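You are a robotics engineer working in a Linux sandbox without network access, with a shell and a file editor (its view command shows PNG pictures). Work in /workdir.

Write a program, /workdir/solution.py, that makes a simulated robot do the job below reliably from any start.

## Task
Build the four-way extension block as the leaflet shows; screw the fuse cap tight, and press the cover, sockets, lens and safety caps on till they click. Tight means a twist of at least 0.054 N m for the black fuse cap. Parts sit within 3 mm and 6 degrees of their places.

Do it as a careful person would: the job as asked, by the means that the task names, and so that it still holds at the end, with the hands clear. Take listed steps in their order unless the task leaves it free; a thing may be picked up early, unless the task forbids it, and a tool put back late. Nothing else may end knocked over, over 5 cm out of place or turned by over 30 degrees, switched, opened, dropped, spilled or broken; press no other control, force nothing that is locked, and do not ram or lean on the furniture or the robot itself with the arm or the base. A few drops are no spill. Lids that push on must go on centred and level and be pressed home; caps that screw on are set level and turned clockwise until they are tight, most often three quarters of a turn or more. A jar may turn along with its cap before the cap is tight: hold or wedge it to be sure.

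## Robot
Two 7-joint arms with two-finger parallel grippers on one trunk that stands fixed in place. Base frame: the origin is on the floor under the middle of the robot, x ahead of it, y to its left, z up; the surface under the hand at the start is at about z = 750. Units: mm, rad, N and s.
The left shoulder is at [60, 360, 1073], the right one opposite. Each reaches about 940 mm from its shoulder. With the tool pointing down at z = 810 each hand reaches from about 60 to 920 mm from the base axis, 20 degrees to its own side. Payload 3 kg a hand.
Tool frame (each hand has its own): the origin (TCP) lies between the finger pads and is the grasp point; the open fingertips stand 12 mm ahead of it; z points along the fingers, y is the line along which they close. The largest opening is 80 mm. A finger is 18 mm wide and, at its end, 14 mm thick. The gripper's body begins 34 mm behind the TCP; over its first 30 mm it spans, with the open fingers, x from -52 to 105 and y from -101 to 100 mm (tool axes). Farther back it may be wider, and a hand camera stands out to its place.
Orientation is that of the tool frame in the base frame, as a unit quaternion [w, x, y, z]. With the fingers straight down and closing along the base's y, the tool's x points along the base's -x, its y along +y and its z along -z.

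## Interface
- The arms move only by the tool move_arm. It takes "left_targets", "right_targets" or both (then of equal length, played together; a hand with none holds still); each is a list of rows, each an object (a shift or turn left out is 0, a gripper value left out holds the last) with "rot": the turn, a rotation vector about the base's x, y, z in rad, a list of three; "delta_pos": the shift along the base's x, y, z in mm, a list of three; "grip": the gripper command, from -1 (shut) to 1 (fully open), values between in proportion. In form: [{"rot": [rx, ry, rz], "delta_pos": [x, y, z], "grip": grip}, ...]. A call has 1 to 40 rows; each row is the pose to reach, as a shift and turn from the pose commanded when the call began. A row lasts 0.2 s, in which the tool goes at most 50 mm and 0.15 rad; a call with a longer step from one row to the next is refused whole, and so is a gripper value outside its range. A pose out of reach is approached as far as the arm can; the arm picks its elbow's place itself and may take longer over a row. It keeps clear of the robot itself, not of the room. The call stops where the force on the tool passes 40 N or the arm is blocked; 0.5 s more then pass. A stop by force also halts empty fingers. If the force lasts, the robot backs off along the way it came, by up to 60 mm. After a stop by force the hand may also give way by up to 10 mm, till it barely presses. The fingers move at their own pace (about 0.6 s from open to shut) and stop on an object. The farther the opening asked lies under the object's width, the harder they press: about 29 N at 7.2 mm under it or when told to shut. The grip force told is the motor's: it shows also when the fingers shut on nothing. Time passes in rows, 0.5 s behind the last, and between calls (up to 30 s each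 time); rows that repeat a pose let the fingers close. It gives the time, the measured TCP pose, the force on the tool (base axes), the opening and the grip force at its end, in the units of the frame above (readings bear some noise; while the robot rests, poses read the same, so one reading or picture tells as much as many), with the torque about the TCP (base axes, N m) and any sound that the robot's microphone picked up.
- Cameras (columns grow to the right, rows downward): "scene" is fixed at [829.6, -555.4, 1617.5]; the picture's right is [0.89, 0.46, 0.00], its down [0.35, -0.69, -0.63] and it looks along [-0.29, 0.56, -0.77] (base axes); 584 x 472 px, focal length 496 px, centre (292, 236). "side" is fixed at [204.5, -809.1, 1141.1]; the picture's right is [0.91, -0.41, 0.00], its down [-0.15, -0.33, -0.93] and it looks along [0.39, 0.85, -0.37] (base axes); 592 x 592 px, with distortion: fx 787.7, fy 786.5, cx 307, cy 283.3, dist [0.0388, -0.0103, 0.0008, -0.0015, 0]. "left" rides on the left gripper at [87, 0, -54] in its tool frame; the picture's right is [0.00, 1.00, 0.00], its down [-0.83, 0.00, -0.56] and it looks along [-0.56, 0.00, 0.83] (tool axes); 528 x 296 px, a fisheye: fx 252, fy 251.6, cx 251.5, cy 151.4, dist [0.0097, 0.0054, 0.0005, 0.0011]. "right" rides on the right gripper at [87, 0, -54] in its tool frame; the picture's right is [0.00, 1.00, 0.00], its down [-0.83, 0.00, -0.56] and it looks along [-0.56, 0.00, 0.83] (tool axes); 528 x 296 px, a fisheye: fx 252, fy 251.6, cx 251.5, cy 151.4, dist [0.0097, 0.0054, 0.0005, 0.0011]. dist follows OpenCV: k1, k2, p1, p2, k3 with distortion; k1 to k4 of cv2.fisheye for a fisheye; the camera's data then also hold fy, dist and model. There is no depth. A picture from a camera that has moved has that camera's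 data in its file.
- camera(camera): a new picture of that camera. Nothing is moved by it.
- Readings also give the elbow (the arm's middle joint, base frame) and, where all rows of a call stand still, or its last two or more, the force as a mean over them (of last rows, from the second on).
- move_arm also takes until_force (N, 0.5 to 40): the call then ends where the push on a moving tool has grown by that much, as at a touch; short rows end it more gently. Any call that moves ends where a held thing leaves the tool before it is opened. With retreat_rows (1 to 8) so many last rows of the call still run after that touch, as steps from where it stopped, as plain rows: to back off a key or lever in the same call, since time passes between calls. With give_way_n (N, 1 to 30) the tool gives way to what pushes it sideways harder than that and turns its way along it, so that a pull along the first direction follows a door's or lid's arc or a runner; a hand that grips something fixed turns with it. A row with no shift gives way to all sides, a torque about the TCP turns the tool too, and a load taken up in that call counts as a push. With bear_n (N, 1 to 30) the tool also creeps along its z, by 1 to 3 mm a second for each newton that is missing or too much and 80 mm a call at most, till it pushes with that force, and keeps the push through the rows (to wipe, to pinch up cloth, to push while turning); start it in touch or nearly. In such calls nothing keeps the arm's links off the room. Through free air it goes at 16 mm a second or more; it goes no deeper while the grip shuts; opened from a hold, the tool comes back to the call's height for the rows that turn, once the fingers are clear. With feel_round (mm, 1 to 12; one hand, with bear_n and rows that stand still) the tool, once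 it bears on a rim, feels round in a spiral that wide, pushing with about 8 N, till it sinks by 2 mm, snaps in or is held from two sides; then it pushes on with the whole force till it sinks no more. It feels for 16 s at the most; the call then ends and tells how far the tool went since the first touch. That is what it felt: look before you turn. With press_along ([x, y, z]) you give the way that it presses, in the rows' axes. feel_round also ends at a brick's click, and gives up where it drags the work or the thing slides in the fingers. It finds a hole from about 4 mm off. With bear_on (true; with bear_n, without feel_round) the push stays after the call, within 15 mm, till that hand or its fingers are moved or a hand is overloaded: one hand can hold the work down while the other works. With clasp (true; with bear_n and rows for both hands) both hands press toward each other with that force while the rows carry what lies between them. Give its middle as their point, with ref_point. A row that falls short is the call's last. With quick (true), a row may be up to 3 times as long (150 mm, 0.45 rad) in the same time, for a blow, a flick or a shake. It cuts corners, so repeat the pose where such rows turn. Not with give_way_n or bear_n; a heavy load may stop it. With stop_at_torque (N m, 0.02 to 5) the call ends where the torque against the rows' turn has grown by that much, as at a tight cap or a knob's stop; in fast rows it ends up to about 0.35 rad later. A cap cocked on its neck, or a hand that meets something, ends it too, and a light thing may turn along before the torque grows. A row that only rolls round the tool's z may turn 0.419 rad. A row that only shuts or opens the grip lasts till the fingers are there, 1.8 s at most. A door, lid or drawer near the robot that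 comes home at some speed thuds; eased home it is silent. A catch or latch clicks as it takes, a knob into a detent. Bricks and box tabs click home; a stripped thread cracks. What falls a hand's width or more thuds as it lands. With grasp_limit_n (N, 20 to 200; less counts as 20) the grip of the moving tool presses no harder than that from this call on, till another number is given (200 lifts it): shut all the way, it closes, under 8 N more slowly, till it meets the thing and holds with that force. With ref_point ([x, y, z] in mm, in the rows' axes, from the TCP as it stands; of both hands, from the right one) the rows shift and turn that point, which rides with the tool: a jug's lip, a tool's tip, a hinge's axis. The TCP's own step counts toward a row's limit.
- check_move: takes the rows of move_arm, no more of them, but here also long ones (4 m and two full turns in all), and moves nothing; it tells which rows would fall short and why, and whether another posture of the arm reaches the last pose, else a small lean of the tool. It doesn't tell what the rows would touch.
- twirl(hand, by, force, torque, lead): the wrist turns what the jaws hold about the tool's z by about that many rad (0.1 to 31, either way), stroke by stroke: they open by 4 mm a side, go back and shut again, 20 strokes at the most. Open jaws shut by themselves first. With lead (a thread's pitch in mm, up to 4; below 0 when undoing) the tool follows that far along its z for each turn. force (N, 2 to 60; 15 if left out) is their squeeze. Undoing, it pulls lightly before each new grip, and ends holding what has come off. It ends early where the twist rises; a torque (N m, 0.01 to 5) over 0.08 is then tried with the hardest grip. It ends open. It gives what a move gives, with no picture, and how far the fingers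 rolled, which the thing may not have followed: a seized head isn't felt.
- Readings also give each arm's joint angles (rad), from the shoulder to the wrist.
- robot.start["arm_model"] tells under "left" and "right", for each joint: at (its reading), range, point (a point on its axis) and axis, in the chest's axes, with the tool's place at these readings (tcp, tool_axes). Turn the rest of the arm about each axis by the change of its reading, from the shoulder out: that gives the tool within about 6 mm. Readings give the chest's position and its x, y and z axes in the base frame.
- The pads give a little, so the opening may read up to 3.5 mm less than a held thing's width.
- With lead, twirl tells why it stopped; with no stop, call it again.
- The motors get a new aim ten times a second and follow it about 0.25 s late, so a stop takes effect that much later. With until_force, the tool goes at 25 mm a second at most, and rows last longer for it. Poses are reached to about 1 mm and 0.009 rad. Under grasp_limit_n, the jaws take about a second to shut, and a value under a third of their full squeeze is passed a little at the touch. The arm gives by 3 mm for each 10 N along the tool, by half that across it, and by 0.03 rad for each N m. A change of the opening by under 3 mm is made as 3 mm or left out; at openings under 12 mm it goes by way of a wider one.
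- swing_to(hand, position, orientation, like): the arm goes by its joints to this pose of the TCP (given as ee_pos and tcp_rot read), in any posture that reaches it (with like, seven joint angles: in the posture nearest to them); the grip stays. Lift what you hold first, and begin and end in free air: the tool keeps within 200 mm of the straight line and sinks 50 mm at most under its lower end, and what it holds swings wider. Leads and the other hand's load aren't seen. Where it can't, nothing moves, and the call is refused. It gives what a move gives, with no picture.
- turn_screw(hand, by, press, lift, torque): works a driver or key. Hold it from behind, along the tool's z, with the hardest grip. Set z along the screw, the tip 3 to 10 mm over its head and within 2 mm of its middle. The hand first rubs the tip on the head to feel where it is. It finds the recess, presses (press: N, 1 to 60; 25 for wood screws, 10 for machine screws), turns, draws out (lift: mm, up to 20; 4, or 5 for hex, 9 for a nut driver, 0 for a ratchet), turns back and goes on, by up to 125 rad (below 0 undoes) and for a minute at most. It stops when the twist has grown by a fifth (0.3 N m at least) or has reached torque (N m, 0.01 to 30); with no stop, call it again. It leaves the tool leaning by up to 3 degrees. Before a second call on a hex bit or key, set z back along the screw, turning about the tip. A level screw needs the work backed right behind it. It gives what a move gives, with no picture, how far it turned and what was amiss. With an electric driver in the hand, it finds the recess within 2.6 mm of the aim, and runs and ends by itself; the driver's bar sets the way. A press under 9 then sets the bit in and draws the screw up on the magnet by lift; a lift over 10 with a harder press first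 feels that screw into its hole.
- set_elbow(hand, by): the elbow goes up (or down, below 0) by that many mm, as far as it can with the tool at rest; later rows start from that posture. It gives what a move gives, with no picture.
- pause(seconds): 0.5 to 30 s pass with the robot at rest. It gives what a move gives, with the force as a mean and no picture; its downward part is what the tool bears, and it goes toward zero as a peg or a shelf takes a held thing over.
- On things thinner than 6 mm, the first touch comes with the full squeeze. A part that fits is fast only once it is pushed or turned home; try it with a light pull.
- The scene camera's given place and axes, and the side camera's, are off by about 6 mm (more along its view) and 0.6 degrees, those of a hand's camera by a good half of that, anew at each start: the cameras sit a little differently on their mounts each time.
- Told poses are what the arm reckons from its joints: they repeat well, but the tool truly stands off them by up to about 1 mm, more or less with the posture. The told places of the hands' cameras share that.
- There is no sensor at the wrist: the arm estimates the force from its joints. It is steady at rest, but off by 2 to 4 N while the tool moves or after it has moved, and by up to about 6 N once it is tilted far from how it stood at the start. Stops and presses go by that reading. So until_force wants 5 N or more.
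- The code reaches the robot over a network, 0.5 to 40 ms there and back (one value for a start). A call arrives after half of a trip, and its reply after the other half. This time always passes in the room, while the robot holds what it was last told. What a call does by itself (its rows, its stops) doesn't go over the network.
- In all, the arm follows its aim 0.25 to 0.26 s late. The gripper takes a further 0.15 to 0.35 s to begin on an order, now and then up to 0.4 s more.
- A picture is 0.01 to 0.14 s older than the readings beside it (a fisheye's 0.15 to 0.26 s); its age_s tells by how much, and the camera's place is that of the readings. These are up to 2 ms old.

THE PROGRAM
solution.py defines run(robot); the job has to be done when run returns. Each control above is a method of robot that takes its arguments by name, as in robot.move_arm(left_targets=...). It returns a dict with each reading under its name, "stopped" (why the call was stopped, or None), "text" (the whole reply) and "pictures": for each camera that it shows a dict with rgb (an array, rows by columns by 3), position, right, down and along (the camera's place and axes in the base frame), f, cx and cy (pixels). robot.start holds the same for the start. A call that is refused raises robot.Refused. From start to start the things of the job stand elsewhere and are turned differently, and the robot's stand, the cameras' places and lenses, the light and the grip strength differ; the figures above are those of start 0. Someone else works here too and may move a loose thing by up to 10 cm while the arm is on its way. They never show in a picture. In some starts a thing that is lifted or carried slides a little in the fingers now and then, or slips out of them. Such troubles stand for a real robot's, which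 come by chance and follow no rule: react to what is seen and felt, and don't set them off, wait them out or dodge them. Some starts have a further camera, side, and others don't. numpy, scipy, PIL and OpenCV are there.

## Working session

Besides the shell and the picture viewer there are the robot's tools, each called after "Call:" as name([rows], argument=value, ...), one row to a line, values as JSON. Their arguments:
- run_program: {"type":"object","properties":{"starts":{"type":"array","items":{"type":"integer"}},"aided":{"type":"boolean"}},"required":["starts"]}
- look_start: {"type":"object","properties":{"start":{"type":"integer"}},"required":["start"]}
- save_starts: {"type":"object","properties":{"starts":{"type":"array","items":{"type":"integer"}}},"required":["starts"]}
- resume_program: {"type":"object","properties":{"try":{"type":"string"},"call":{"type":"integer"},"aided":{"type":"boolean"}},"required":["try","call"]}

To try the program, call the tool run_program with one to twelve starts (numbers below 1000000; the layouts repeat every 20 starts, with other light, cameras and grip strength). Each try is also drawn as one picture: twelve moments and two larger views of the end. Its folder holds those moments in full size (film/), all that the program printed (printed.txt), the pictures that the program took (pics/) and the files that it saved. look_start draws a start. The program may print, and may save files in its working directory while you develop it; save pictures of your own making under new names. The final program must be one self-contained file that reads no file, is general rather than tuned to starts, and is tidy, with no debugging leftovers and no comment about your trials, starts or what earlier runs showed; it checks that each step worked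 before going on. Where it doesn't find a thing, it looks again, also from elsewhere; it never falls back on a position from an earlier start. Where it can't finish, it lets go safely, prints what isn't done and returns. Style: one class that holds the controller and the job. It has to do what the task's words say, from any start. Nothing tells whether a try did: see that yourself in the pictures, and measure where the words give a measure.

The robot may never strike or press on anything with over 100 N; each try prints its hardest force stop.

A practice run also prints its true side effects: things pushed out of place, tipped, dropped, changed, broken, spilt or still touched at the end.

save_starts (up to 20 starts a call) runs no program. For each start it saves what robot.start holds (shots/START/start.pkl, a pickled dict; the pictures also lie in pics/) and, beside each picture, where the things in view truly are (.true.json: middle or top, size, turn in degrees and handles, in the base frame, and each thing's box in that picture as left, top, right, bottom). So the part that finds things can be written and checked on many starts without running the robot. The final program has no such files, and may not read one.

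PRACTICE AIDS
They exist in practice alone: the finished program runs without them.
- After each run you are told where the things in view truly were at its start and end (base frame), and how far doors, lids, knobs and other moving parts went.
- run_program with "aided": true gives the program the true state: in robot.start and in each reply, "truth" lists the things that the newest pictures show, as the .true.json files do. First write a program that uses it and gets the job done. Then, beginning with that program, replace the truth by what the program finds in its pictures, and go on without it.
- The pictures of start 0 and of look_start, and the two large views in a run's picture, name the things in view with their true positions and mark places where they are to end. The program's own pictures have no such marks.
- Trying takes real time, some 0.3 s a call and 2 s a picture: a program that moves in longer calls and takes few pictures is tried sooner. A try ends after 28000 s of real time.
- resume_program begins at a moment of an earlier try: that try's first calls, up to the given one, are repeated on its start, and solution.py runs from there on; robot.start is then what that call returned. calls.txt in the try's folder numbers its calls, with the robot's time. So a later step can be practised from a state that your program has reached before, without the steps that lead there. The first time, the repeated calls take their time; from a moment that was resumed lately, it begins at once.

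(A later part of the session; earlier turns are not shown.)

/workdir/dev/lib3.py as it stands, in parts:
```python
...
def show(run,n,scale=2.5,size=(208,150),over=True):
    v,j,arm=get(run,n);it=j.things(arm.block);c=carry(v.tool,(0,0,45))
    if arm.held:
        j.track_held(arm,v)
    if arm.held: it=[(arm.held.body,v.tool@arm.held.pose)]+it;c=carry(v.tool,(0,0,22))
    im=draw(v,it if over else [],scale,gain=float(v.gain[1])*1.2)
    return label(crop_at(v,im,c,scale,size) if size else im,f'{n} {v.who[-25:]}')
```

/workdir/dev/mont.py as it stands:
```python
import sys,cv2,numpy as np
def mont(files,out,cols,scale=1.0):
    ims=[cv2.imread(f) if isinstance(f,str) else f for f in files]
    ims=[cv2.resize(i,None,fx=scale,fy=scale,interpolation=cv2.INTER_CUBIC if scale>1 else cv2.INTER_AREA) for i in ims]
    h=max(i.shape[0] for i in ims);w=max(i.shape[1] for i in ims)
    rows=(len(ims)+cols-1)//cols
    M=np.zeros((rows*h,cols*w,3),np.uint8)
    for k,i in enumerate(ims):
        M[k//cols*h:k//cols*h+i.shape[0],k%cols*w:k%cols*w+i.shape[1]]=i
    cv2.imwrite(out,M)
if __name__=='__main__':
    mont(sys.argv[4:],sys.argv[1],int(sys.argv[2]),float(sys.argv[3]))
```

```bash
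cd /workdir && grep -v '~' runs/007_start2/log.txt | cut -c1-190 | head -230
```

```text
[14] calib left True q0.71 (6.1 -1.1 -4.8|-0.2 0.1 -0.2) (579.8 -0.2 762.0|-0.0 0.0 0.1) T-err(-0.2 -0.2 0.4) yaw 0 Ttilt 0
[27] calib right True q0.68 (0.4 -0.5 2.2|-0.2 0.2 -0.3) (580.0 0.1 762.6|-0.0 0.0 0.0) T-err(-0.0 0.1 1.0) yaw 0 Ttilt 0
[45] spot cover 0.79 (689.8 -0.1 762.3|0.0 0.0 0.0)
[45] spot switch 0.49 (734.9 427.2 762.3|0.0 0.0 -75.9)
[45] spot green rail 0.65 (575.8 303.1 762.3|0.0 0.0 -179.9)
[45] spot blue rail 0.66 (624.7 305.1 768.3|0.0 -0.0 -0.0)
[45] spot brown rail 0.49 (529.3 305.0 762.3|0.0 -0.0 0.2)
[45] spot safety cap 0.79 (618.2 -380.9 762.3|-0.0 -0.0 0.5)
[45] spot safety cap 0.68 (537.6 -380.7 762.3|0.0 -0.0 -3.1)
[45] spot socket 0.80 (535.2 -230.4 762.3|0.0 0.0 -0.4)
[45] spot socket 0.56 (437.9 -315.8 750.3|-0.0 -0.0 -16.8)
[45] spot socket 0.54 (617.4 -230.3 762.3|0.0 0.0 0.2)
[45] spot socket 0.54 (617.3 -305.4 762.3|0.0 0.0 -0.2)
[45] spot lens 0.52 (705.2 -272.8 762.3|-0.0 -0.0 -120.1)
[45] spot inlet 0.69 (694.3 339.6 762.3|-0.0 0.0 -0.5)
[45] spot fuse cap 0.54 (701.6 -220.5 762.3|0.0 -0.0 -165.1)
[45] spot fuse 0.64 (694.8 219.9 762.3|-0.0 -0.0 104.6)
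[45] ===== inlet 0 cpu 54
[49]  settle 0.24 0.24 0.19 0.24 (695.3 345.0 762.3|0.0 0.0 -1.3)
[49]  pinch left final cost 0.7 w28 s0.22 (695.3 345.0 788.6|0.0 0.0 -91.6) -> (579.8 152.9 791.6|-0.0 0.0 -90.0) T-err(0.3 5.0 0.9) yaw -2 Ttilt 0
[51]    pinch/lower l t130 (695.7 345.1 789.1) F (-2.3 -0.2 0.8) op 37.0  
[52]    pinch/set_opening l t131 (695.7 345.1 789.2) F (-2.1 -0.5 1.5) op 27.2  
[55]  held True 0.23 0.66 (-1.0 -0.1 -1.0|-0.1 -10.1 0.1) T-err(-0.1 2.2 1.8) yaw -0 Ttilt 0
[55]  block q0.63 (580.1 0.2 762.5|0.1 -0.0 0.1)
[57]  held True 0.71 0.71 (0.2 0.1 -0.1|0.0 0.1 -0.0) T-err(0.1 1.5 2.1) yaw 0 Ttilt 11
[57]  block q0.31 (580.2 -0.2 762.8|0.1 0.0 0.1)
[57]  seat (580.0 153.8 791.9)
[58]    insert l t138 (580.2 154.2 807.8) F (-0.6 0.4 0.6) op 27.2  
[59]    insert/lower l t140 (580.3 154.0 795.1) F (-2.5 0.7 1.4) op 27.2 touch 
[60]    insert/circle l t143 (580.3 153.9 795.0) F (-3.1 0.7 6.4) op 27.2  
[61]    insert/lower l t144 (580.4 154.0 795.1) F (-1.4 -0.1 0.5) op 27.2 touch 
[62]    insert/circle l t148 (580.5 154.3 795.0) F (-3.1 1.2 6.4) op 27.2  
[63]    insert/lower l t149 (580.6 154.2 795.1) F (-2.0 1.0 1.7) op 27.2 touch 
[64]    insert/circle l t153 (580.5 154.7 794.8) F (-3.4 1.8 5.3) op 27.2  
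[65]    insert/lower l t154 (580.5 154.6 794.9) F (-1.8 0.6 1.5) op 27.2 touch 
[65]  INSERT FAILED
[67]  held True 0.53 0.56 (-0.2 -0.0 0.1|-0.1 -0.1 0.1) T-err(-0.2 1.4 1.9) yaw -0 Ttilt 10
[67]  block q0.64 (580.4 0.2 762.7|0.1 -0.0 0.1)
[69]  held True 0.70 0.71 (0.1 -0.0 -0.1|0.1 0.2 -0.1) T-err(-0.0 1.5 1.8) yaw -0 Ttilt 11
[69]  block q0.27 (580.4 0.2 762.7|0.1 -0.0 0.1)
[69]  seat (580.3 154.3 791.8)
[70]    insert l t158 (580.3 154.5 807.8) F (-0.6 1.1 0.5) op 27.2  
[71]    insert/lower l t161 (580.4 154.7 795.1) F (-2.7 1.4 1.6) op 27.2 touch 
[72]    insert/circle l t164 (580.6 154.2 794.9) F (-4.2 1.4 5.7) op 27.2  
[73]    insert/lower l t166 (580.7 154.2 795.0) F (-3.0 0.8 1.9) op 27.2 touch 
[74]    insert/circle l t169 (579.9 154.2 794.9) F (-1.4 0.3 6.9) op 27.2  
[75]    insert/lower l t170 (580.3 154.0 794.9) F (-1.0 1.6 2.6) op 27.2 touch 
[76]    insert/circle l t174 (580.2 154.9 794.8) F (-3.4 1.7 4.3) op 27.2  
[77]    insert/lower l t175 (580.3 154.9 794.9) F (-1.9 1.1 1.5) op 27.2 touch 
[77]  INSERT FAILED
[79]  held True 0.51 0.57 (-0.2 0.0 0.1|0.0 -0.2 -0.0) T-err(-0.6 1.5 2.1) yaw 0 Ttilt 11
[79]  block q0.66 (580.3 0.4 762.6|0.1 0.0 0.1)
[81]  held True 0.71 0.71 (0.2 0.1 -0.1|-0.1 0.3 0.0) T-err(0.2 2.1 1.5) yaw 0 Ttilt 11
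[81]  block q0.33 (580.3 0.1 762.4|-0.0 0.0 0.1)
[81]  seat (580.1 154.2 791.2)
[82]    insert l t179 (580.0 153.7 807.1) F (-1.5 1.0 -0.7) op 27.2  
[83]    insert/lower l t182 (580.7 154.0 794.8) F (-0.6 -0.2 2.4) op 27.2 touch 
[84]    insert/circle l t185 (580.3 154.0 794.6) F (-2.1 2.2 6.3) op 27.2  
[85]    insert/lower l t186 (580.5 154.0 794.7) F (-2.6 0.3 0.4) op 27.2 touch 
[86]    insert/circle l t190 (580.2 154.3 794.6) F (-4.9 3.9 6.4) op 27.2  
[87]    insert/lower l t191 (580.4 154.1 794.7) F (-1.8 2.3 1.2) op 27.2 touch 
[88]    insert/circle l t194 (580.4 154.8 794.8) F (-2.9 3.2 6.7) op 27.2  
[89]    insert/lower l t196 (580.3 154.6 794.9) F (-2.7 -1.2 1.8) op 27.2 touch 
[89]  INSERT FAILED
[90]    release l t196 (580.8 154.2 794.8) F (-3.7 -0.3 0.9) op 27.2  
[91]    release/set_opening l t197 (580.8 154.2 794.8) F (-2.4 -1.5 0.5) op 35.1  
[93]  block q0.58 (580.4 -0.6 762.4|0.1 -0.0 -0.0)
[93]  in_place True 0.37 (0.3 -0.3 0.6|-0.1 0.4 0.1) T-err(-1.2 1.9 -1.1) yaw 0 Ttilt 12
[93] ===== switch 1 cpu 56
[97]  settle 0.50 0.47 0.38 0.42 (738.0 428.1 759.3|3.1 -2.1 -75.7)
[97]  pinch left final cost 0.6 w26 s0.58 (736.7 427.7 787.3|1.0 -3.3 14.0) -> (579.8 119.9 793.3|-0.0 0.0 -90.0) T-err(2.3 0.9 -2.7) yaw 2 Ttilt 0
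[99]    pinch/lower l t210 (736.8 427.5 787.2) F (-2.9 2.1 0.3) op 34.6  
[100]    pinch/set_opening l t211 (736.7 427.4 787.3) F (-2.5 0.2 1.6) op 25.3  
[103]  held True 0.48 0.55 (-1.4 -0.3 -0.5|-0.2 0.6 -0.0) T-err(-0.4 -3.0 -2.0) yaw 0 Ttilt 4
[103]  block q0.62 (580.7 -0.0 762.5|0.0 -0.0 0.1)
[105]  held True 0.33 0.43 (-0.4 -0.2 -0.0|-0.1 0.0 0.0) T-err(-0.3 -3.9 -1.7) yaw -0 Ttilt 3
[105]  block q0.49 (580.9 -1.2 763.2|0.2 -0.0 -0.0)
[105]  seat (581.4 120.6 794.0)
[106]    insert l t219 (581.5 120.5 805.9) F (-1.8 1.7 0.5) op 25.3  
[107]    insert/lower l t221 (581.5 120.0 798.4) F (-1.1 0.9 1.0) op 25.3 touch 
[108]    insert/circle l t224 (581.6 120.4 798.3) F (-3.0 1.2 5.5) op 25.3  
[109]    insert/lower l t226 (581.8 120.5 798.4) F (-2.2 -0.4 2.3) op 25.3 touch 
[110]    insert/circle l t229 (581.5 119.3 796.9) F (-2.6 -2.6 2.7) op 25.3  
[111]    insert/lower l t230 (580.4 118.5 790.8) F (-0.1 -4.8 1.7) op 25.3  
[112]    release l t231 (580.2 118.3 790.8) F (-0.7 -0.5 0.4) op 25.3  
[113]    release/set_opening l t232 (580.2 118.4 790.8) F (-0.7 1.0 0.7) op 33.2  
[115]  block q0.60 (579.8 0.1 762.6|0.1 -0.0 -0.0)
[115]  in_place True 0.39 (-0.2 -0.4 -0.7|0.6 1.4 2.7) T-err(-0.2 -1.1 0.3) yaw 0 Ttilt 0
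[115] ===== brown rail 2 cpu 58
[119]  settle 0.45 0.44 0.45 0.44 (524.4 305.1 768.8|0.0 -0.0 0.1)
[119]  pinch left final cost 0.5 w16 s0.45 (524.6 355.1 793.3|0.0 -0.0 0.0) -> (564.9 -3.1 789.8|-0.0 0.0 0.0) T-err(-0.3 0.1 0.6) yaw 0 Ttilt 0
[121]    pinch/lower l t246 (525.0 355.2 793.5) F (-2.5 0.4 1.9) op 25.1  
[122]    pinch/set_opening l t247 (525.0 355.1 793.4) F (-3.2 0.7 1.2) op 15.0  
[125]  held True 0.61 0.61 (-0.7 -0.0 0.1|-0.0 0.1 0.1) T-err(0.4 0.7 0.6) yaw -0 Ttilt 0
[125]  block q0.63 (581.7 0.8 762.3|-0.0 -0.3 0.1)
[127]  held True 0.64 0.64 (-0.0 0.1 0.2|0.1 0.1 -0.0) T-err(0.8 0.2 0.5) yaw -0 Ttilt 1
[127]  block q0.61 (581.4 0.5 762.9|-0.0 -0.2 0.2)
[127]  seat (565.9 -2.7 790.6)
[128]    insert l t255 (566.1 -1.8 802.4) F (-0.9 2.2 0.0) op 15.0  
[129]    insert/lower l t256 (565.5 -2.6 796.1) F (-0.5 2.3 0.6) op 15.0 touch 
[130]    insert/circle l t260 (565.7 -2.9 794.6) F (-2.9 0.4 0.1) op 15.0  
[131]    insert/lower l t261 (565.9 -3.1 790.3) F (-2.2 1.1 1.5) op 15.0 touch 
[132]    insert/circle l t265 (566.1 -2.7 790.2) F (-4.1 2.8 5.5) op 15.0  
[133]    insert/lower l t266 (566.1 -2.8 790.2) F (-1.9 2.2 1.2) op 15.0 touch 
[134]    release l t267 (566.1 -2.8 790.2) F (-2.1 2.3 1.2) op 15.0  
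[135]    release/set_opening l t268 (566.1 -2.8 790.2) F (-1.9 2.2 0.6) op 23.2  
[137]  block q0.65 (580.9 0.8 762.1|0.0 -0.0 0.1)
[137]  in_place True 0.45 (-0.1 -0.1 0.2|-0.2 -1.1 -0.2) T-err(-1.1 -0.1 0.1) yaw 0 Ttilt 0
[137] ===== green rail 3 cpu 61
[141]  settle 0.47 0.46 0.43 0.45 (573.9 305.2 769.6|-0.0 -0.0 -0.1)
[141]  pinch left final cost 0.5 w16 s0.48 (574.3 305.1 794.1|-0.0 -0.0 -0.0) -> (579.9 -53.1 789.8|-0.0 0.0 0.0) T-err(-0.7 0.1 1.3) yaw -0 Ttilt 0
[143]    pinch/lower l t280 (574.2 304.9 794.3) F (-2.7 0.4 -0.8) op 24.7  
[144]    pinch/set_opening l t281 (574.2 304.9 794.2) F (-2.6 0.2 -0.5) op 14.8  
[147]  held True 0.68 0.69 (-0.0 0.0 0.7|-0.1 -0.4 -0.5) T-err(-0.3 -0.1 0.4) yaw 0 Ttilt 0
[147]  block q0.65 (580.9 -0.1 762.1|0.1 -0.2 0.2)
[149]  held True 0.63 0.63 (-0.2 -0.0 0.2|-0.0 -0.4 0.2) T-err(0.3 0.5 0.2) yaw 0 Ttilt 0
[149]  block q0.63 (581.3 -0.0 762.9|-0.2 -0.3 0.2)
[149]  seat (581.0 -53.0 791.7)
[150]    insert l t289 (581.0 -52.8 803.7) F (-3.5 0.6 0.2) op 14.8  
[151]    insert/lower l t291 (580.7 -53.0 791.1) F (-3.8 1.7 6.1) op 14.8  
[152]    insert/circle l t295 (580.8 -53.1 791.2) F (-5.3 1.8 3.6) op 14.8  
[153]    insert/lower l t295 (580.8 -53.1 791.1) F (-6.0 2.5 5.6) op 14.8  
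[154]    release l t296 (580.8 -53.2 791.2) F (-3.5 1.1 0.0) op 14.8  
[155]    release/set_opening l t297 (580.8 -53.2 791.2) F (-2.8 0.9 -0.8) op 22.8  
[157]  block q0.69 (580.6 -0.6 762.0|0.1 0.0 0.1)
[157]  in_place True 0.64 (0.1 0.0 0.2|0.1 -0.9 0.1) T-err(-1.1 -0.1 0.1) yaw 0 Ttilt 0
[157] ===== blue rail 4 cpu 64
[161]  settle 0.55 0.55 0.55 0.54 (624.7 305.0 768.7|0.0 -0.0 0.0)
[161]  pinch left final cost 0.6 w16 s0.53 (624.8 255.0 793.2|0.0 -0.0 0.1) -> (594.9 -103.1 789.8|-0.0 0.0 0.0) T-err(-0.2 0.0 0.5) yaw 0 Ttilt 0
[163]    pinch/lower l t310 (624.7 255.4 792.7) F (-1.8 0.3 1.7) op 25.5  
[164]    pinch/set_opening l t311 (625.1 254.8 793.5) F (-0.1 0.8 2.4) op 15.0  
[167]  held True 0.69 0.69 (0.3 -0.1 0.1|-0.5 -0.9 -0.1) T-err(-0.2 -0.3 1.0) yaw 0 Ttilt 0
[167]  block q0.72 (580.6 -0.5 762.0|0.1 -0.1 0.2)
[169]  held True 0.29 0.59 (1.7 0.1 3.0|0.7 -5.1 0.2) T-err(-0.2 -0.1 0.0) yaw -0 Ttilt 1
[169]  block q0.66 (580.5 0.8 761.6|0.0 -0.1 0.1)
[169]  seat (598.2 -102.2 792.3)
[170]    insert l t319 (598.9 -102.3 804.7) F (-1.7 2.3 1.2) op 14.8  
[171]    insert/lower l t321 (598.6 -101.7 795.2) F (-0.8 -0.1 1.8) op 14.8 touch 
[172]    insert/circle l t324 (598.2 -102.6 794.7) F (-1.2 0.4 4.4) op 14.8  
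[173]    insert/lower l t326 (598.4 -102.9 794.7) F (-0.8 0.7 1.8) op 14.8 touch 
[174]    insert/circle l t329 (598.8 -101.7 794.8) F (-3.9 2.2 3.5) op 14.8  
[175]    insert/lower l t331 (599.2 -101.6 794.9) F (-3.3 0.7 -0.2) op 14.8 touch 
[176]    insert/circle l t334 (598.3 -102.0 793.3) F (-1.1 -1.3 1.2) op 14.8  
[177]    insert/lower l t336 (598.3 -102.0 793.0) F (-2.2 0.8 0.7) op 14.8 touch 
[178]    insert/circle l t339 (598.7 -102.0 792.9) F (-3.8 1.6 5.0) op 14.8  
[179]    insert/lower l t340 (598.8 -102.0 793.0) F (-2.7 1.0 -0.4) op 14.8 touch 
[180]    release l t341 (598.8 -102.0 793.0) F (-2.9 1.3 -0.1) op 14.8  
[181]    release/set_opening l t342 (598.8 -102.0 793.0) F (-2.3 1.0 -0.9) op 22.8  
[183]  block q0.72 (579.3 0.2 762.1|0.2 0.1 0.3)
[183]  in_place True 0.63 (0.1 0.6 0.3|0.0 -2.0 0.1) T-err(-1.1 -1.1 0.1) yaw 0 Ttilt 0
[183] ===== cover 5 cpu 68
[187]  settle 0.83 0.83 0.83 0.81 (690.1 0.2 761.9|0.0 -0.0 0.0)
[187]  pinch left final cost 0.7 w58 s0.93 (690.0 -0.3 776.9|0.0 -0.0 -90.0) -> (579.9 -0.1 793.3|-0.0 0.0 -90.0) T-err(0.0 -0.3 0.4) yaw 0 Ttilt 0
[189]    pinch/lower l t358 (689.9 -0.3 776.9) F (-2.7 0.2 -0.6) op 66.9  
[190]    pinch/set_opening l t360 (689.9 -0.4 776.8) F (-1.4 0.6 0.8) op 57.8  
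[193]  held True 0.55 0.55 (0.1 -0.0 -0.1|0.0 0.0 -0.2) T-err(0.3 0.1 -0.0) yaw -0 Ttilt 0
[193]  block q0.00 (579.3 0.2 762.1|0.2 0.1 0.3)
[195]  held True 0.69 0.69 (-0.0 -0.0 0.0|-0.1 0.0 0.0) T-err(-0.4 -0.3 0.0) yaw -0 Ttilt 0
[195]  block q0.00 (579.3 0.2 762.1|0.2 0.1 0.3)
[195]  seat (579.5 -0.1 793.0)
[196]    insert l t366 (579.2 -0.6 804.7) F (-0.7 1.8 0.8) op 57.8  
[197]    insert/lower l t369 (580.2 -0.3 794.0) F (-2.5 0.4 1.6) op 57.8 touch 
[198]    press/lower l t372 (580.1 -0.1 792.7) F (-2.6 1.9 1.5) op 57.8 touch ['heard: snap']
[199]    release l t373 (580.1 -0.1 792.7) F (-2.9 2.2 1.2) op 57.8  
[200]    release/set_opening l t375 (580.2 -0.2 792.7) F (-1.5 0.8 -0.2) op 65.7  
[202]  block q0.92 (580.0 -0.9 762.0|0.1 -0.0 0.2)
[202]  in_place True 0.91 (0.0 -0.0 -0.0|0.0 -0.1 0.0) T-err(-0.1 -0.1 -0.1) yaw 0 Ttilt 0
[202] ===== fuse 6 cpu 73
[206]  settle 0.57 0.57 0.57 0.57 (694.8 220.2 762.7|0.0 -0.0 -18.2)
[206]  pinch left final cost 0.5 w6 s0.58 (694.7 220.2 796.7|0.0 -0.0 -16.1) -> (579.8 63.9 810.3|-0.0 0.0 -30.0) T-err(-0.3 0.2 0.7) yaw -1 Ttilt 0
[208]    pinch/lower l t387 (694.7 220.5 796.7) F (-2.0 -0.8 2.6) op 15.4  
[209]    pinch/set_opening l t388 (694.7 220.5 796.8) F (-2.1 -0.8 2.5) op 4.9  
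[212]  held True 0.46 0.55 (-0.1 -0.2 -0.0|0.2 -0.6 -0.0) T-err(-0.3 0.1 1.1) yaw -1 Ttilt 0
[212]  block q0.77 (580.2 0.7 761.8|0.1 0.1 0.3)
[214]  held True 0.55 0.63 (0.7 0.1 0.2|-0.0 -0.7 -0.0) T-err(-0.5 0.5 1.0) yaw -1 Ttilt 1
[214]  block q0.75 (580.2 0.3 762.2|0.1 0.0 0.3)
[214]  seat (580.3 64.1 810.6)
[215]    insert l t394 (579.9 64.6 832.2) F (-1.7 1.0 -0.1) op 4.9  
[216]    insert/lower l t397 (580.5 63.5 811.0) F (-2.4 0.0 1.9) op 4.9 touch 
[217]    release l t398 (580.5 63.5 811.0) F (-2.5 0.0 1.7) op 4.9  
[218]    release/set_opening l t399 (580.5 63.5 811.0) F (-2.3 0.0 1.1) op 12.9  
[220]  block q0.77 (580.0 -0.1 761.5|0.2 0.1 0.2)
[220]  in_place True 0.68 (-0.6 0.0 0.1|-0.3 0.2 0.0) T-err(-0.2 -0.1 0.3) yaw -1 Ttilt 0
[220] ===== fuse cap 7 cpu 75
[225]  settle 0.45 0.45 0.44 0.41 (701.7 -219.7 761.8|-0.0 -0.0 14.5)
[225]  pinch right final cost 0.6 w21 s0.43 (701.6 -219.1 778.8|0.0 -0.0 14.3) -> (579.8 63.9 810.3|-0.0 0.0 45.0) T-err(1.6 0.9 0.3) yaw -1 Ttilt 0
[227]    pinch/lower r t414 (701.8 -219.1 778.2) F (-0.9 1.2 0.7) op 29.6  
[228]    pinch/set_opening r t415 (701.8 -219.1 778.2) F (-0.8 1.2 1.0) op 19.8  
[231]  held True 0.68 0.87 (-0.5 -0.3 0.4|0.3 2.1 -0.0) T-err(1.1 1.0 -0.7) yaw 0 Ttilt 0
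[231]  block q0.72 (581.1 -0.3 762.3|0.0 -0.1 0.3)
[233]  held True 0.58 0.74 (-0.1 -0.2 0.1|0.0 0.7 -0.0) T-err(1.8 1.0 -0.8) yaw 0 Ttilt 2
[233]  block q0.67 (580.9 0.8 761.8|0.1 -0.1 0.2)
[233]  seat (579.9 64.8 809.8)
[234]    insert r t422 (579.6 64.2 818.8) F (-0.8 2.0 -0.6) op 19.8  
[235]    insert/lower r t424 (580.6 64.9 816.0) F (-0.5 0.3 -1.6) op 19.8 touch 
[236]    insert/circle r t427 (580.6 64.9 816.0) F (0.6 3.1 2.0) op 19.8  
[237]    insert/lower r t428 (580.6 64.9 816.0) F (-1.2 1.6 -0.9) op 19.8 touch 
[238]    insert/circle r t432 (580.7 65.1 816.0) F (0.5 2.4 2.4) op 19.8  
[239]    insert/lower r t433 (580.6 65.0 816.0) F (-1.2 0.8 0.9) op 19.8 touch 
[240]    insert/circle r t437 (580.7 65.3 816.0) F (0.5 1.4 4.0) op 19.8  
[241]    insert/lower r t438 (580.7 65.2 816.0) F (0.2 0.1 0.3) op 19.8 touch 
[241]  INSERT FAILED
[243]  held True 0.71 0.85 (-0.1 0.1 0.1|-0.0 -0.9 0.0) T-err(1.3 1.4 -0.7) yaw -1 Ttilt 5
[243]  block q0.52 (580.9 -0.4 763.2|0.3 -0.1 -0.1)
[245]  held True 0.65 0.80 (-0.3 0.2 0.2|0.0 -0.8 0.0) T-err(2.0 1.6 -1.4) yaw -0 Ttilt 4
[245]  block q0.50 (580.1 -1.2 763.2|0.3 -0.1 -0.1)
[245]  seat (579.3 62.1 811.8)
[246]    insert r t442 (579.6 62.3 825.2) F (-1.7 -0.2 13.3) op 19.8  
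[247]    insert/lower r t444 (581.6 63.3 825.8) F (0.4 0.9 2.6) op 19.8 touch 
[248]    insert/circle r t447 (582.1 63.2 825.4) F (-1.0 0.5 5.0) op 19.8  
[249]    insert/lower r t448 (582.4 64.0 825.7) F (-0.8 1.4 3.3) op 19.8 touch 
[250]    insert/circle r t452 (581.7 63.7 825.5) F (-1.6 0.2 3.3) op 19.8  
[251]    insert/lower r t453 (582.2 64.2 825.7) F (-0.7 1.9 3.1) op 19.8 touch 
[252]    insert/circle r t457 (582.0 64.5 825.5) F (-2.6 1.2 5.1) op 19.8  
[253]    insert/lower r t458 (582.1 64.7 825.7) F (-1.2 1.7 2.3) op 19.8 touch 
[253]  INSERT FAILED
[255]  held True 0.77 0.86 (-0.1 0.0 0.1|-0.0 -0.5 0.0) T-err(1.9 2.3 -0.8) yaw -0 Ttilt 4
[255]  block q0.54 (580.5 0.0 763.3|0.2 -0.0 -0.2)
[257]  held True 0.65 0.72 (-0.3 0.1 0.1|-0.1 -0.8 -0.0) T-err(2.7 2.2 -1.9) yaw -0 Ttilt 5
[257]  block q0.47 (580.7 -1.3 763.3|0.3 -0.0 -0.1)
[257]  seat (579.8 61.6 812.1)
[258]    insert r t462 (580.2 62.2 824.9) F (-2.4 1.9 12.1) op 19.8  
[259]    insert/lower r t463 (580.6 61.3 825.2) F (-0.1 1.5 2.2) op 19.8 touch 
[260]    insert/circle r t467 (580.0 60.9 825.1) F (-0.8 1.5 4.7) op 19.8  
[261]    insert/lower r t468 (580.3 61.3 825.4) F (-0.6 1.3 2.5) op 19.8 touch 
[262]    insert/circle r t472 (580.1 60.8 825.1) F (-0.4 1.8 5.8) op 19.8  
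[263]    insert/lower r t473 (580.5 60.5 825.3) F (-1.7 0.8 3.2) op 19.8 touch 
[264]    insert/circle r t476 (580.3 60.7 825.2) F (-0.8 0.4 3.2) op 19.8  
[265]    insert/lower r t478 (580.3 60.6 825.4) F (-1.2 1.8 1.7) op 19.8 touch 
[265]  INSERT FAILED
```

View /workdir/start0/pics/000_scene.png

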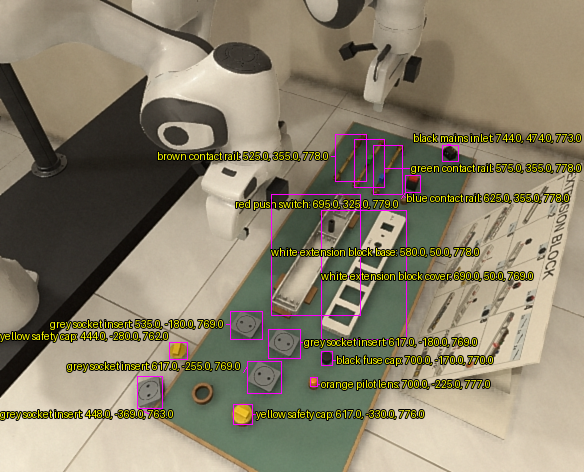

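```bash
cd /workdir && grep -v '~' runs/007_start2/log.txt | grep -v 'insert/' | cut -c1-170 | sed -n '160,290p'; python3 dev/summ.py | cut -c1-120
```

```text
[257]  held True 0.65 0.72 (-0.3 0.1 0.1|-0.1 -0.8 -0.0) T-err(2.7 2.2 -1.9) yaw -0 Ttilt 5
[257]  block q0.47 (580.7 -1.3 763.3|0.3 -0.0 -0.1)
[257]  seat (579.8 61.6 812.1)
[258]    insert r t462 (580.2 62.2 824.9) F (-2.4 1.9 12.1) op 19.8  
[265]  INSERT FAILED
[266]    screw_tight r t498 (577.9 61.7 823.1) F (-0.8 1.4 -0.1) op 0.0 the grip shut on nothing ['fingers rolled: 2.269', 'strokes: 2']
[267]    screw_tight r t500 (577.9 61.7 823.1) F (-0.8 1.4 -0.1) op 0.0 the jaws are shut, and hold nothing ['fingers rolled: 0.0', 'strokes: 0']
[268]    screw_tight r t502 (577.9 61.7 823.1) F (-0.8 1.3 -0.1) op 0.0 the jaws are shut, and hold nothing ['fingers rolled: 0.0', 'strokes: 0']
[269]    release r t503 (577.9 61.7 823.1) F (-0.8 1.3 -0.1) op 0.0  
[270]    release/set_opening r t504 (577.9 61.7 823.1) F (-0.9 1.4 -0.1) op 12.9  
[272]  block q0.71 (580.7 -3.4 763.2|0.2 0.0 -0.1)
[272]  in_place False 0.01 (0.1 -0.3 -0.0|0.1 -0.0 -0.0) T-err(-10.2 47.9 21.8) yaw -6 Ttilt 94
[272] ===== lens 8 cpu 77
[276]  settle 0.62 0.62 0.57 0.61 (700.1 -274.6 768.9|-0.0 -0.0 -77.2)
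[276]  pinch right final cost 0.6 w13 s0.59 (700.0 -274.6 788.4|-0.0 0.0 15.0) -> (579.8 91.9 806.8|-0.0 0.0 75.0) T-err(0.0 0.4 0.7) yaw -0 Ttilt 0
[278]    pinch/lower r t516 (699.8 -274.4 788.6) F (-2.3 0.8 1.0) op 22.4  
[279]    pinch/set_opening r t518 (699.9 -274.4 788.7) F (-1.8 0.8 0.4) op 11.6  
[282]  held True 0.45 0.65 (0.6 0.0 0.9|0.0 -7.6 0.0) T-err(0.1 1.4 0.3) yaw 0 Ttilt 0
[282]  block q0.67 (581.4 -3.5 764.0|0.4 -0.1 -0.1)
[284]  held True 0.61 0.76 (-0.3 0.1 -0.2|0.1 -0.4 0.0) T-err(0.5 1.6 -0.1) yaw 0 Ttilt 7
[284]  block q0.67 (581.2 -3.5 763.0|0.3 0.0 0.0)
[284]  seat (581.3 88.6 809.0)
[285]    insert r t525 (581.6 88.6 818.1) F (-0.2 1.2 1.0) op 11.6  
[292]  INSERT FAILED
[294]  held True 0.56 0.64 (0.3 -0.1 0.1|-0.0 -0.6 0.0) T-err(0.5 1.2 0.5) yaw -1 Ttilt 8
[294]  block q0.68 (580.8 -2.4 763.8|0.3 -0.1 0.1)
[296]  held True 0.54 0.71 (3.5 -0.0 -1.8|-0.0 -5.4 -0.0) T-err(-0.3 -0.6 2.0) yaw -1 Ttilt 8
[296]  block q0.66 (581.5 -2.1 762.3|0.3 0.0 0.1)
[296]  seat (582.3 93.2 805.8)
[297]    insert r t545 (582.6 92.9 815.9) F (-2.2 0.5 1.6) op 11.6  
[304]  INSERT FAILED
[306]  held True 0.54 0.62 (0.1 0.1 0.1|-0.0 -0.1 0.0) T-err(-0.4 -0.9 2.8) yaw -1 Ttilt 14
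[306]  block q0.68 (581.1 -2.2 763.6|0.3 -0.0 0.1)
[308]  held True 0.64 0.69 (0.1 -0.1 0.1|0.0 -0.5 -0.0) T-err(-0.2 -0.8 2.0) yaw -1 Ttilt 14
[308]  block q0.70 (581.3 -2.6 763.8|0.4 -0.0 0.1)
[308]  seat (582.1 92.8 807.6)
[309]    insert r t564 (582.1 93.1 816.3) F (-0.4 0.7 0.5) op 11.4  
[316]  INSERT FAILED
[317]    press/lower r t584 (584.0 98.0 810.3) F (-0.1 3.9 18.5) op 12.0  
[318]    release r t585 (583.9 97.6 810.4) F (-0.5 -0.8 1.2) op 12.0  
[319]    release/set_opening r t587 (583.7 97.5 810.4) F (-0.5 -0.3 0.2) op 19.9  
[322]    prod/lower r t593 (582.2 88.9 820.8) F (-2.1 2.0 0.8) op 0.0 touch 
[323]    press/lower r t598 (585.9 89.0 820.5) F (-0.6 -0.1 2.8) op 0.0 touch 
[325]  block q0.51 (580.3 -3.7 764.2|0.3 -0.2 -0.0)
[325]  in_place False 0.01 (-0.7 1.1 0.1|0.0 -0.1 -0.1) T-err(-8.2 -5.1 -5.9) yaw 3 Ttilt 90
[325] ===== socket 9 cpu 80
[329]  settle 0.64 0.64 0.64 0.63 (535.3 -229.2 761.5|-0.0 0.0 -0.3)
[329]  pinch right final cost 0.6 w48 s0.70 (535.4 -229.1 781.0|-0.0 0.0 89.4) -> (579.9 21.9 806.8|-0.0 0.0 90.0) T-err(0.4 0.9 -0.5) yaw -1 Ttilt 0
[331]    pinch/lower r t614 (535.5 -229.4 780.7) F (0.1 1.6 0.0) op 56.6  
[332]    pinch/set_opening r t616 (535.4 -229.4 780.5) F (0.1 1.5 0.0) op 47.7  
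[334]    line_up/travel r t618 (535.2 -229.1 814.6) F (-0.2 1.3 -1.3) op 0.0 stopped in row 1 (right hand): the held thing left the tool; the commanded pose is now the me
[335]  held False  (0.0 0.0 0.0|0.0 -0.0 0.0) T-err(0.2 1.2 33.6) yaw -1 Ttilt 0
[337] spot socket 0.73 (535.4 -229.9 762.3|0.0 0.0 -0.6)
[341]  settle 0.61 0.61 0.61 0.59 (535.7 -228.7 761.8|-0.0 0.0 -0.6)
[341]  pinch right final cost 0.6 w48 s0.73 (535.8 -228.4 781.3|-0.0 0.0 89.3) -> (579.9 21.9 806.8|-0.0 0.0 90.0) T-err(0.8 1.6 -0.2) yaw -1 Ttilt 0
[343]    pinch/lower r t638 (536.4 -229.0 781.0) F (0.4 0.4 1.7) op 57.6  
[344]    pinch/set_opening r t639 (536.1 -228.6 781.1) F (0.0 1.6 1.2) op 47.7  
[347]  held True 0.63 0.63 (-0.8 0.0 -0.0|0.1 1.1 -0.1) T-err(-0.4 2.2 0.0) yaw -0 Ttilt 0
[347]  block q0.63 (580.4 -3.8 763.3|0.2 0.0 -0.0)
[349]  held True 0.49 0.49 (0.1 -0.0 -0.1|0.0 0.0 -0.0) T-err(0.2 2.3 -0.3) yaw -0 Ttilt 1
[349]  block q0.63 (581.1 -4.2 762.7|0.3 -0.0 0.1)
[349]  seat (581.0 16.7 807.0)
[350]    insert r t646 (581.0 16.8 816.1) F (0.4 1.3 0.3) op 47.7  
[357]  INSERT FAILED
[359]  held True 0.61 0.61 (0.1 0.0 -0.1|0.0 0.4 0.2) T-err(0.5 2.1 -0.4) yaw -0 Ttilt 2
[359]  block q0.56 (580.6 -4.4 763.2|0.2 -0.0 0.0)
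[361]  held True 0.54 0.54 (-0.1 -0.0 0.1|0.2 -0.3 0.2) T-err(0.2 2.3 -0.9) yaw -0 Ttilt 2
[361]  block q0.62 (581.7 -3.9 763.6|0.3 -0.0 0.1)
[361]  seat (581.5 17.0 807.9)
[362]    insert r t666 (581.4 16.3 816.1) F (-0.4 -0.2 -0.1) op 47.7  
[369]  INSERT FAILED
[371]  held True 0.61 0.61 (0.1 0.0 -0.1|-0.1 0.7 -0.1) T-err(0.2 1.8 -0.5) yaw -0 Ttilt 1
[371]  block q0.56 (580.6 -4.4 763.4|0.2 -0.0 0.1)
[373]  held True 0.51 0.51 (-0.0 -0.1 -0.0|-0.0 -0.2 0.2) T-err(-0.1 2.3 0.1) yaw -0 Ttilt 2
[373]  block q0.62 (581.0 -4.4 762.3|0.4 -0.0 0.1)
[373]  seat (580.8 16.5 806.5)
[374]    insert r t686 (581.3 16.2 815.4) F (-0.5 0.5 -1.1) op 47.7  
[381]  INSERT FAILED
[382]    press/lower r t705 (582.0 16.4 813.3) F (-0.3 2.6 2.0) op 47.7 touch 
[383]    release r t706 (581.2 15.8 813.0) F (-0.6 3.2 0.4) op 47.7  
[384]    release/set_opening r t707 (581.2 15.8 813.0) F (-0.6 3.1 -0.7) op 55.7  
[387]    prod/lower r t714 (580.8 17.5 821.6) F (-0.1 2.4 0.2) op 0.0 touch 
[388]    press/lower r t718 (581.2 17.5 821.5) F (0.2 0.8 2.1) op 0.0 touch 
[390]  block q0.39 (581.0 -4.2 763.0|0.2 -0.1 0.0)
[390]  in_place True 0.20 (-1.0 -0.2 -0.3|-0.8 1.2 0.1) T-err(-2.1 -4.1 -6.6) yaw 0 Ttilt 4
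[390] ===== socket 10 cpu 96
[394]  settle 0.67 0.67 0.67 0.66 (617.7 -228.4 761.0|0.0 -0.0 0.3)
[394]  pinch right final cost 0.6 w48 s0.74 (617.6 -228.3 780.5|-0.0 -0.0 90.3) -> (579.9 -28.1 806.8|-0.0 0.0 90.0) T-err(0.6 1.7 -1.0) yaw 0 Ttilt 0
[396]    pinch/lower r t735 (617.7 -228.7 779.8) F (-0.6 1.6 0.3) op 57.6  
[397]    pinch/set_opening r t736 (617.6 -228.7 779.6) F (-0.6 1.5 0.3) op 47.7  
[400]  held True 0.58 0.60 (-0.9 -0.2 -0.3|0.2 0.6 -0.0) T-err(-0.2 2.2 -1.3) yaw 0 Ttilt 1
[400]  block q0.62 (580.9 -4.4 762.9|0.2 -0.0 0.1)
[402]  held True 0.52 0.53 (0.3 -0.0 -0.4|-0.0 -0.6 0.4) T-err(0.2 2.2 -0.7) yaw -0 Ttilt 1
[402]  block q0.51 (581.8 -5.0 763.3|0.1 -0.0 0.2)
[402]  seat (581.7 -33.9 806.2)
[403]    insert r t743 (582.2 -34.4 814.9) F (-1.2 2.0 0.3) op 47.7  
[410]  INSERT FAILED
[412]  held True 0.58 0.58 (0.2 0.1 -0.1|0.2 1.0 0.1) T-err(-0.3 1.6 -0.2) yaw 0 Ttilt 0
[412]  block q0.62 (581.0 -4.8 762.9|0.2 -0.0 0.1)
[414]  held True 0.48 0.49 (0.2 0.0 -0.3|0.1 -0.6 0.1) T-err(0.1 2.2 0.3) yaw -1 Ttilt 1
[414]  block q0.53 (581.0 -3.6 763.1|0.2 -0.0 0.2)
[414]  seat (581.0 -32.3 805.6)
[415]    insert r t763 (580.2 -32.7 814.5) F (0.8 1.0 1.9) op 47.7  
[422]  INSERT FAILED
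[424]  held True 0.58 0.59 (-0.1 0.1 0.2|0.2 0.9 -0.2) T-err(0.4 2.2 -0.5) yaw -1 Ttilt 0
[424]  block q0.61 (580.6 -4.2 762.9|0.2 -0.0 0.1)
[426]  held True 0.50 0.50 (0.0 -0.0 -0.2|0.0 -0.7 0.1) T-err(-0.5 2.2 -0.0) yaw -0 Ttilt 1
[426]  block q0.53 (580.5 -3.1 762.2|0.3 -0.0 0.2)
[426]  seat (580.6 -31.9 804.7)
[427]    insert r t783 (580.9 -32.0 813.4) F (0.5 0.9 1.1) op 47.7  
[434]  INSERT FAILED
[435]    press/lower r t802 (581.2 -33.1 811.8) F (-1.3 1.1 0.6) op 47.7 touch 
[436]    release r t803 (581.1 -32.8 811.8) F (-1.3 1.1 -0.3) op 47.7  
[437]    release/set_opening r t804 (580.7 -32.8 811.3) F (-0.9 1.6 0.3) op 55.7  
[440]    prod/lower r t810 (580.8 -31.3 821.3) F (-1.5 0.6 1.4) op 0.0 touch 
[441]    press/lower r t814 (581.1 -31.6 821.2) F (-0.3 0.7 3.3) op 0.0 touch 
[443]  block q0.30 (580.8 -3.2 762.6|0.0 -0.1 0.1)
[443]  in_place True 0.20 (-1.0 -0.3 0.0|-1.3 1.3 0.2) T-err(-1.1 -5.1 -4.6) yaw -1 Ttilt 9
[443] ===== socket 11 cpu 106
[447]  settle 0.61 0.61 0.61 0.60 (617.8 -303.8 761.6|-0.0 -0.0 0.0)
[447]  pinch right final cost 0.6 w48 s0.67 (617.8 -303.9 781.1|0.0 -0.0 90.0) -> (579.9 -78.1 806.8|-0.0 0.0 90.0) T-err(0.8 1.1 -0.4) yaw -0 Ttilt 0
[449]    pinch/lower r t831 (617.9 -303.5 780.8) F (0.6 1.5 -0.2) op 57.0  
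[450]    pinch/set_opening r t832 (617.9 -303.6 780.7) F (0.6 1.5 -0.2) op 47.7  
[453]  held True 0.36 0.55 (-0.9 -0.0 -0.3|0.3 0.4 -0.0) T-err(-0.2 2.4 -0.6) yaw 0 Ttilt 0
[453]  block q0.56 (581.0 -2.9 762.6|0.2 0.0 0.1)
[455]  held True 0.52 0.52 (0.1 -0.0 -0.1|0.2 0.1 0.2) T-err(-0.1 1.9 -0.5) yaw 0 Ttilt 1
[455]  block q0.49 (581.3 -3.2 762.3|0.2 -0.0 0.1)
[455]  seat (581.4 -81.8 805.7)
[456]    insert r t839 (581.2 -81.9 814.5) F (-0.7 0.1 -0.1) op 47.7  
[463]  INSERT FAILED
[465]  held True 0.56 0.56 (-0.1 -0.0 0.1|0.1 0.0 0.2) T-err(0.0 2.2 -0.7) yaw 0 Ttilt 1
== 0 4 base [580.0, 50.0] -90.0 L [605.0, 303.9, 1017.1] R [526.4, -94.7, 1007.1] 16
      black mains inlet (164.0, 424.0) 57.0 0 [762.0, 785.0]
      grey socket insert (-132.0, -419.0) 45.0 13 [748.0, 777.0]
      yellow safety cap (-136.0, -330.0) -159.0 0 [750.0, 773.0]
== 1 4 base [630.0, 100.0] -90.0 L [499.5, 309.2, 1058.7] R [631.4, -153.7, 1054.2] 16
      black mains inlet (47.0, 430.0) 80.0 0 [762.0, 785.0]
      grey socket insert (-154.0, -302.0) 4.0 0 [750.0, 764.0]
      grey socket insert (-137.0, -379.0) 127.0 4 [750.0, 768.0]
      red push switch (121.0, 433.0) 152.0 0 [762.0, 796.0]
== 2 4 base [580.0, 0.0] -90.0 L [570.5, 232.7, 1009.0] R [635.3, -238.0, 1054.1] 16
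      grey socket insert (-143.0, -315.0) -107.0 0 [750.0, 764.0]
      red push switch (155.0, 427.0) 12.0 0 [762.0, 796.0]
== 3 4 base [730.0, 0.0] -90.0 L [555.9, 201.3, 1048.2] R [595.8, -187.0, 1072.6] 16
      black mains inlet (123.0, 429.0) 9.0 0 [762.0, 785.0]
      grey socket insert (-147.0, -298.0) -117.0 0 [750.0, 764.0]
      red push switch (52.0, 431.0) -20.0 0 [762.0, 796.0]
      yellow safety cap (-142.0, -176.0) 18.0 0 [750.0, 773.0]
== 4 4 base [580.0, 50.0] -90.0 L [607.6, 334.4, 1018.6] R [515.9, -168.4, 1094.4] 16
      black mains inlet (174.0, 419.0) -111.0 0 [762.0, 785.0]
      grey socket insert (-144.0, -358.0) -150.0 0 [750.0, 764.0]
      grey socket insert (-131.0, -255.0) -15.0 17 [749.0, 776.0]
      red push switch (90.0, 440.0) 92.0 0 [762.0, 796.0]
== 5 4 base [580.0, 0.0] -90.0 L [479.9, 284.7, 1092.6] R [505.0, -233.9, 1048.2] 16
      black mains inlet (8.0, 420.0) 128.0 0 [762.0, 785.0]
      green contact rail (-122.0, 56.0) 95.0 0 [750.0, 770.0]
      grey socket insert (-134.0, -285.0) -81.0 4 [750.0, 768.0]
      yellow safety cap (-137.0, -338.0) -95.0 0 [750.0, 773.0]
== 6 4 base [630.0, 0.0] -90.0 L [571.2, 326.0, 1016.8] R [590.0, -254.2, 1036.3] 16
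      black mains inlet (106.0, 418.0) 94.0 0 [762.0, 785.0]
      grey socket insert (-134.0, -205.0) 101.0 4 [750.0, 768.0]
      yellow safety cap (-124.0, -441.0) 94.0 0 [750.0, 773.0]
== 7 4 base [680.0, -50.0] -90.0 L [631.8, 271.7, 1018.5] R [504.0, -174.2, 1028.0] 16
      black mains inlet (130.0, 426.0) -125.0 0 [762.0, 785.0]
      grey socket insert (-146.0, -244.0) -85.0 0 [750.0, 764.0]
      yellow safety cap (-142.0, -168.0) 114.0 0 [750.0, 773.0]
== 8 4 base [730.0, 150.0] -90.0 L [483.2, 387.8, 1036.6] R [429.1, -561.3, 1083.3] 16
      black mains inlet (106.0, 435.0) -138.0 0 [762.0, 785.0]
      grey socket insert (-134.0, -158.0) -101.0 4 [750.0, 768.0]
    ?? {'name': 'grey trousers', 'centre': [594.0, -793.0, 764.0], 'corners': [[932.0, -576.0, 756.0], [640.0, -494.0, 7
      yellow safety cap (-146.0, -380.0) -152.0 0 [750.0, 773.0]
== 9 4 base [580.0, 100.0] -90.0 L [503.2, 381.7, 1014.1] R [509.4, -112.9, 1053.6] 16
      black mains inlet (120.0, 420.0) 16.0 0 [762.0, 785.0]
      grey socket insert (-150.0, -225.0) -172.0 0 [750.0, 764.0]
      grey socket insert (-140.0, -290.0) 80.0 0 [750.0, 764.0]
      yellow safety cap (-132.0, -399.0) 144.0 0 [750.0, 773.0]
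== 10 4 base [580.0, -50.0] -90.0 L [557.4, 221.5, 1002.2] R [599.8, -228.8, 1086.6] 16
      black mains inlet (165.0, 422.0) 27.0 0 [762.0, 785.0]
      grey socket insert (-132.0, -221.0) -42.0 13 [749.0, 777.0]
      red push switch (84.0, 429.0) -73.0 0 [762.0, 796.0]
      yellow safety cap (-141.0, -393.0) -62.0 0 [750.0, 773.0]
== 11 4 base [580.0, 100.0] -90.0 L [584.3, 364.7, 1061.6] R [405.4, -62.6, 1064.3] 16
      black mains inlet (37.0, 440.0) -88.0 0 [762.0, 785.0]
      grey socket insert (-137.0, -221.0) 134.0 4 [750.0, 768.0]
      grey socket insert (-137.0, -143.0) -131.0 4 [750.0, 768.0]
      red push switch (134.0, 419.0) -138.0 0 [762.0, 796.0]
      yellow safety cap (-126.0, -288.0) -47.0 0 [750.0, 773.0]
== 12 4 base [580.0, 0.0] -90.0 L [489.4, 180.3, 1030.5] R [584.3, -237.6, 1025.5] 16
      black mains inlet (89.0, 431.0) 66.0 0 [762.0, 785.0]
      grey socket insert (-146.0, -230.0) 112.0 0 [750.0, 764.0]
      red push switch (148.0, 414.0) 136.0 0 [762.0, 796.0]
      yellow safety cap (-150.0, -349.0) -98.0 0 [750.0, 773.0]
== 13 4 base [680.0, 50.0] -90.0 L [484.1, 222.7, 1065.8] R [633.6, -220.8, 1093.8] 16
      black mains inlet (137.0, 413.0) 7.0 0 [762.0, 785.0]
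      grey socket insert (-140.0, -214.0) 15.0 0 [750.0, 764.0]
      red push switch (94.0, 428.0) -163.0 0 [762.0, 796.0]
      yellow safety cap (-142.0, -276.0) -179.0 0 [750.0, 773.0]
== 14 4 base [680.0, 150.0] -90.0 L [405.7, 369.8, 1036.1] R [509.2, -117.1, 1078.4] 16
      black mains inlet (44.0, 433.0) -76.0 0 [762.0, 785.0]
      grey socket insert (-152.0, -346.0) -31.0 0 [750.0, 764.0]
      grey socket insert (-141.0, -237.0) -99.0 0 [750.0, 764.0]
== 15 4 base [630.0, -50.0] -90.0 L [521.9, 139.7, 1030.8] R [476.0, -224.7, 1062.4] 16
      grey socket insert (-146.0, -186.0) -27.0 0 [750.0, 764.0]
      red push switch (154.0, 411.0) 9.0 0 [762.0, 796.0]
      yellow safety cap (-151.0, -256.0) -97.0 0 [750.0, 773.0]
== 16 4 base [630.0, 150.0] -90.0 L [460.3, 342.0, 1098.8] R [421.5, -573.6, 1054.9] 16
      grey socket insert (-136.0, -362.0) 34.0 4 [750.0, 768.0]
    ?? {'name': 'grey trousers', 'centre': [494.0, -793.0, 764.0], 'corners': [[832.0, -576.0, 756.0], [540.0, -494.0, 7
      yellow safety cap (-142.0, -240.0) -53.0 0 [750.0, 773.0]
== 17 4 base [580.0, 0.0] -90.0 L [570.7, 330.5, 1019.5] R [521.7, -198.8, 1037.3] 16
      black mains inlet (144.0, 426.0) -14.0 0 [762.0, 785.0]
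      grey socket insert (-142.0, -226.0) -57.0 0 [750.0, 764.0]
      yellow safety cap (-127.0, -425.0) 49.0 0 [750.0, 773.0]
== 18 4 base [580.0, 100.0] -90.0 L [458.9, 299.2, 1100.0] R [623.3, -124.1, 1024.4] 16
      black mains inlet (112.0, 427.0) -148.0 0 [762.0, 785.0]
      grey socket insert (-154.0, -144.0) 95.0 0 [750.0, 764.0]
      yellow safety cap (-153.0, -215.0) 112.0 0 [750.0, 773.0]
== 19 4 base [580.0, 100.0] -90.0 L [463.0, 342.1, 1029.6] R [599.7, -164.9, 1107.1] 16
      black mains inlet (76.0, 432.0) 176.0 0 [762.0, 785.0]
      grey socket insert (-144.0, -233.0) -28.0 0 [750.0, 764.0]
      yellow safety cap (-125.0, -333.0) 143.0 0 [750.0, 773.0]
```

```bash
cd /workdir/dev && export OMP_NUM_THREADS=1 && cat > t8.py <<'E'
from lib3 import *
ims=[]
for n in (341,347):
    for over in (False,True):
        ims.append(show('007_start2',n,scale=3.5,size=(200,130),over=over))
mont(ims,'/workdir/tmp/m.png',2)
E
python3 t8.py
```

```text
(no output)
```

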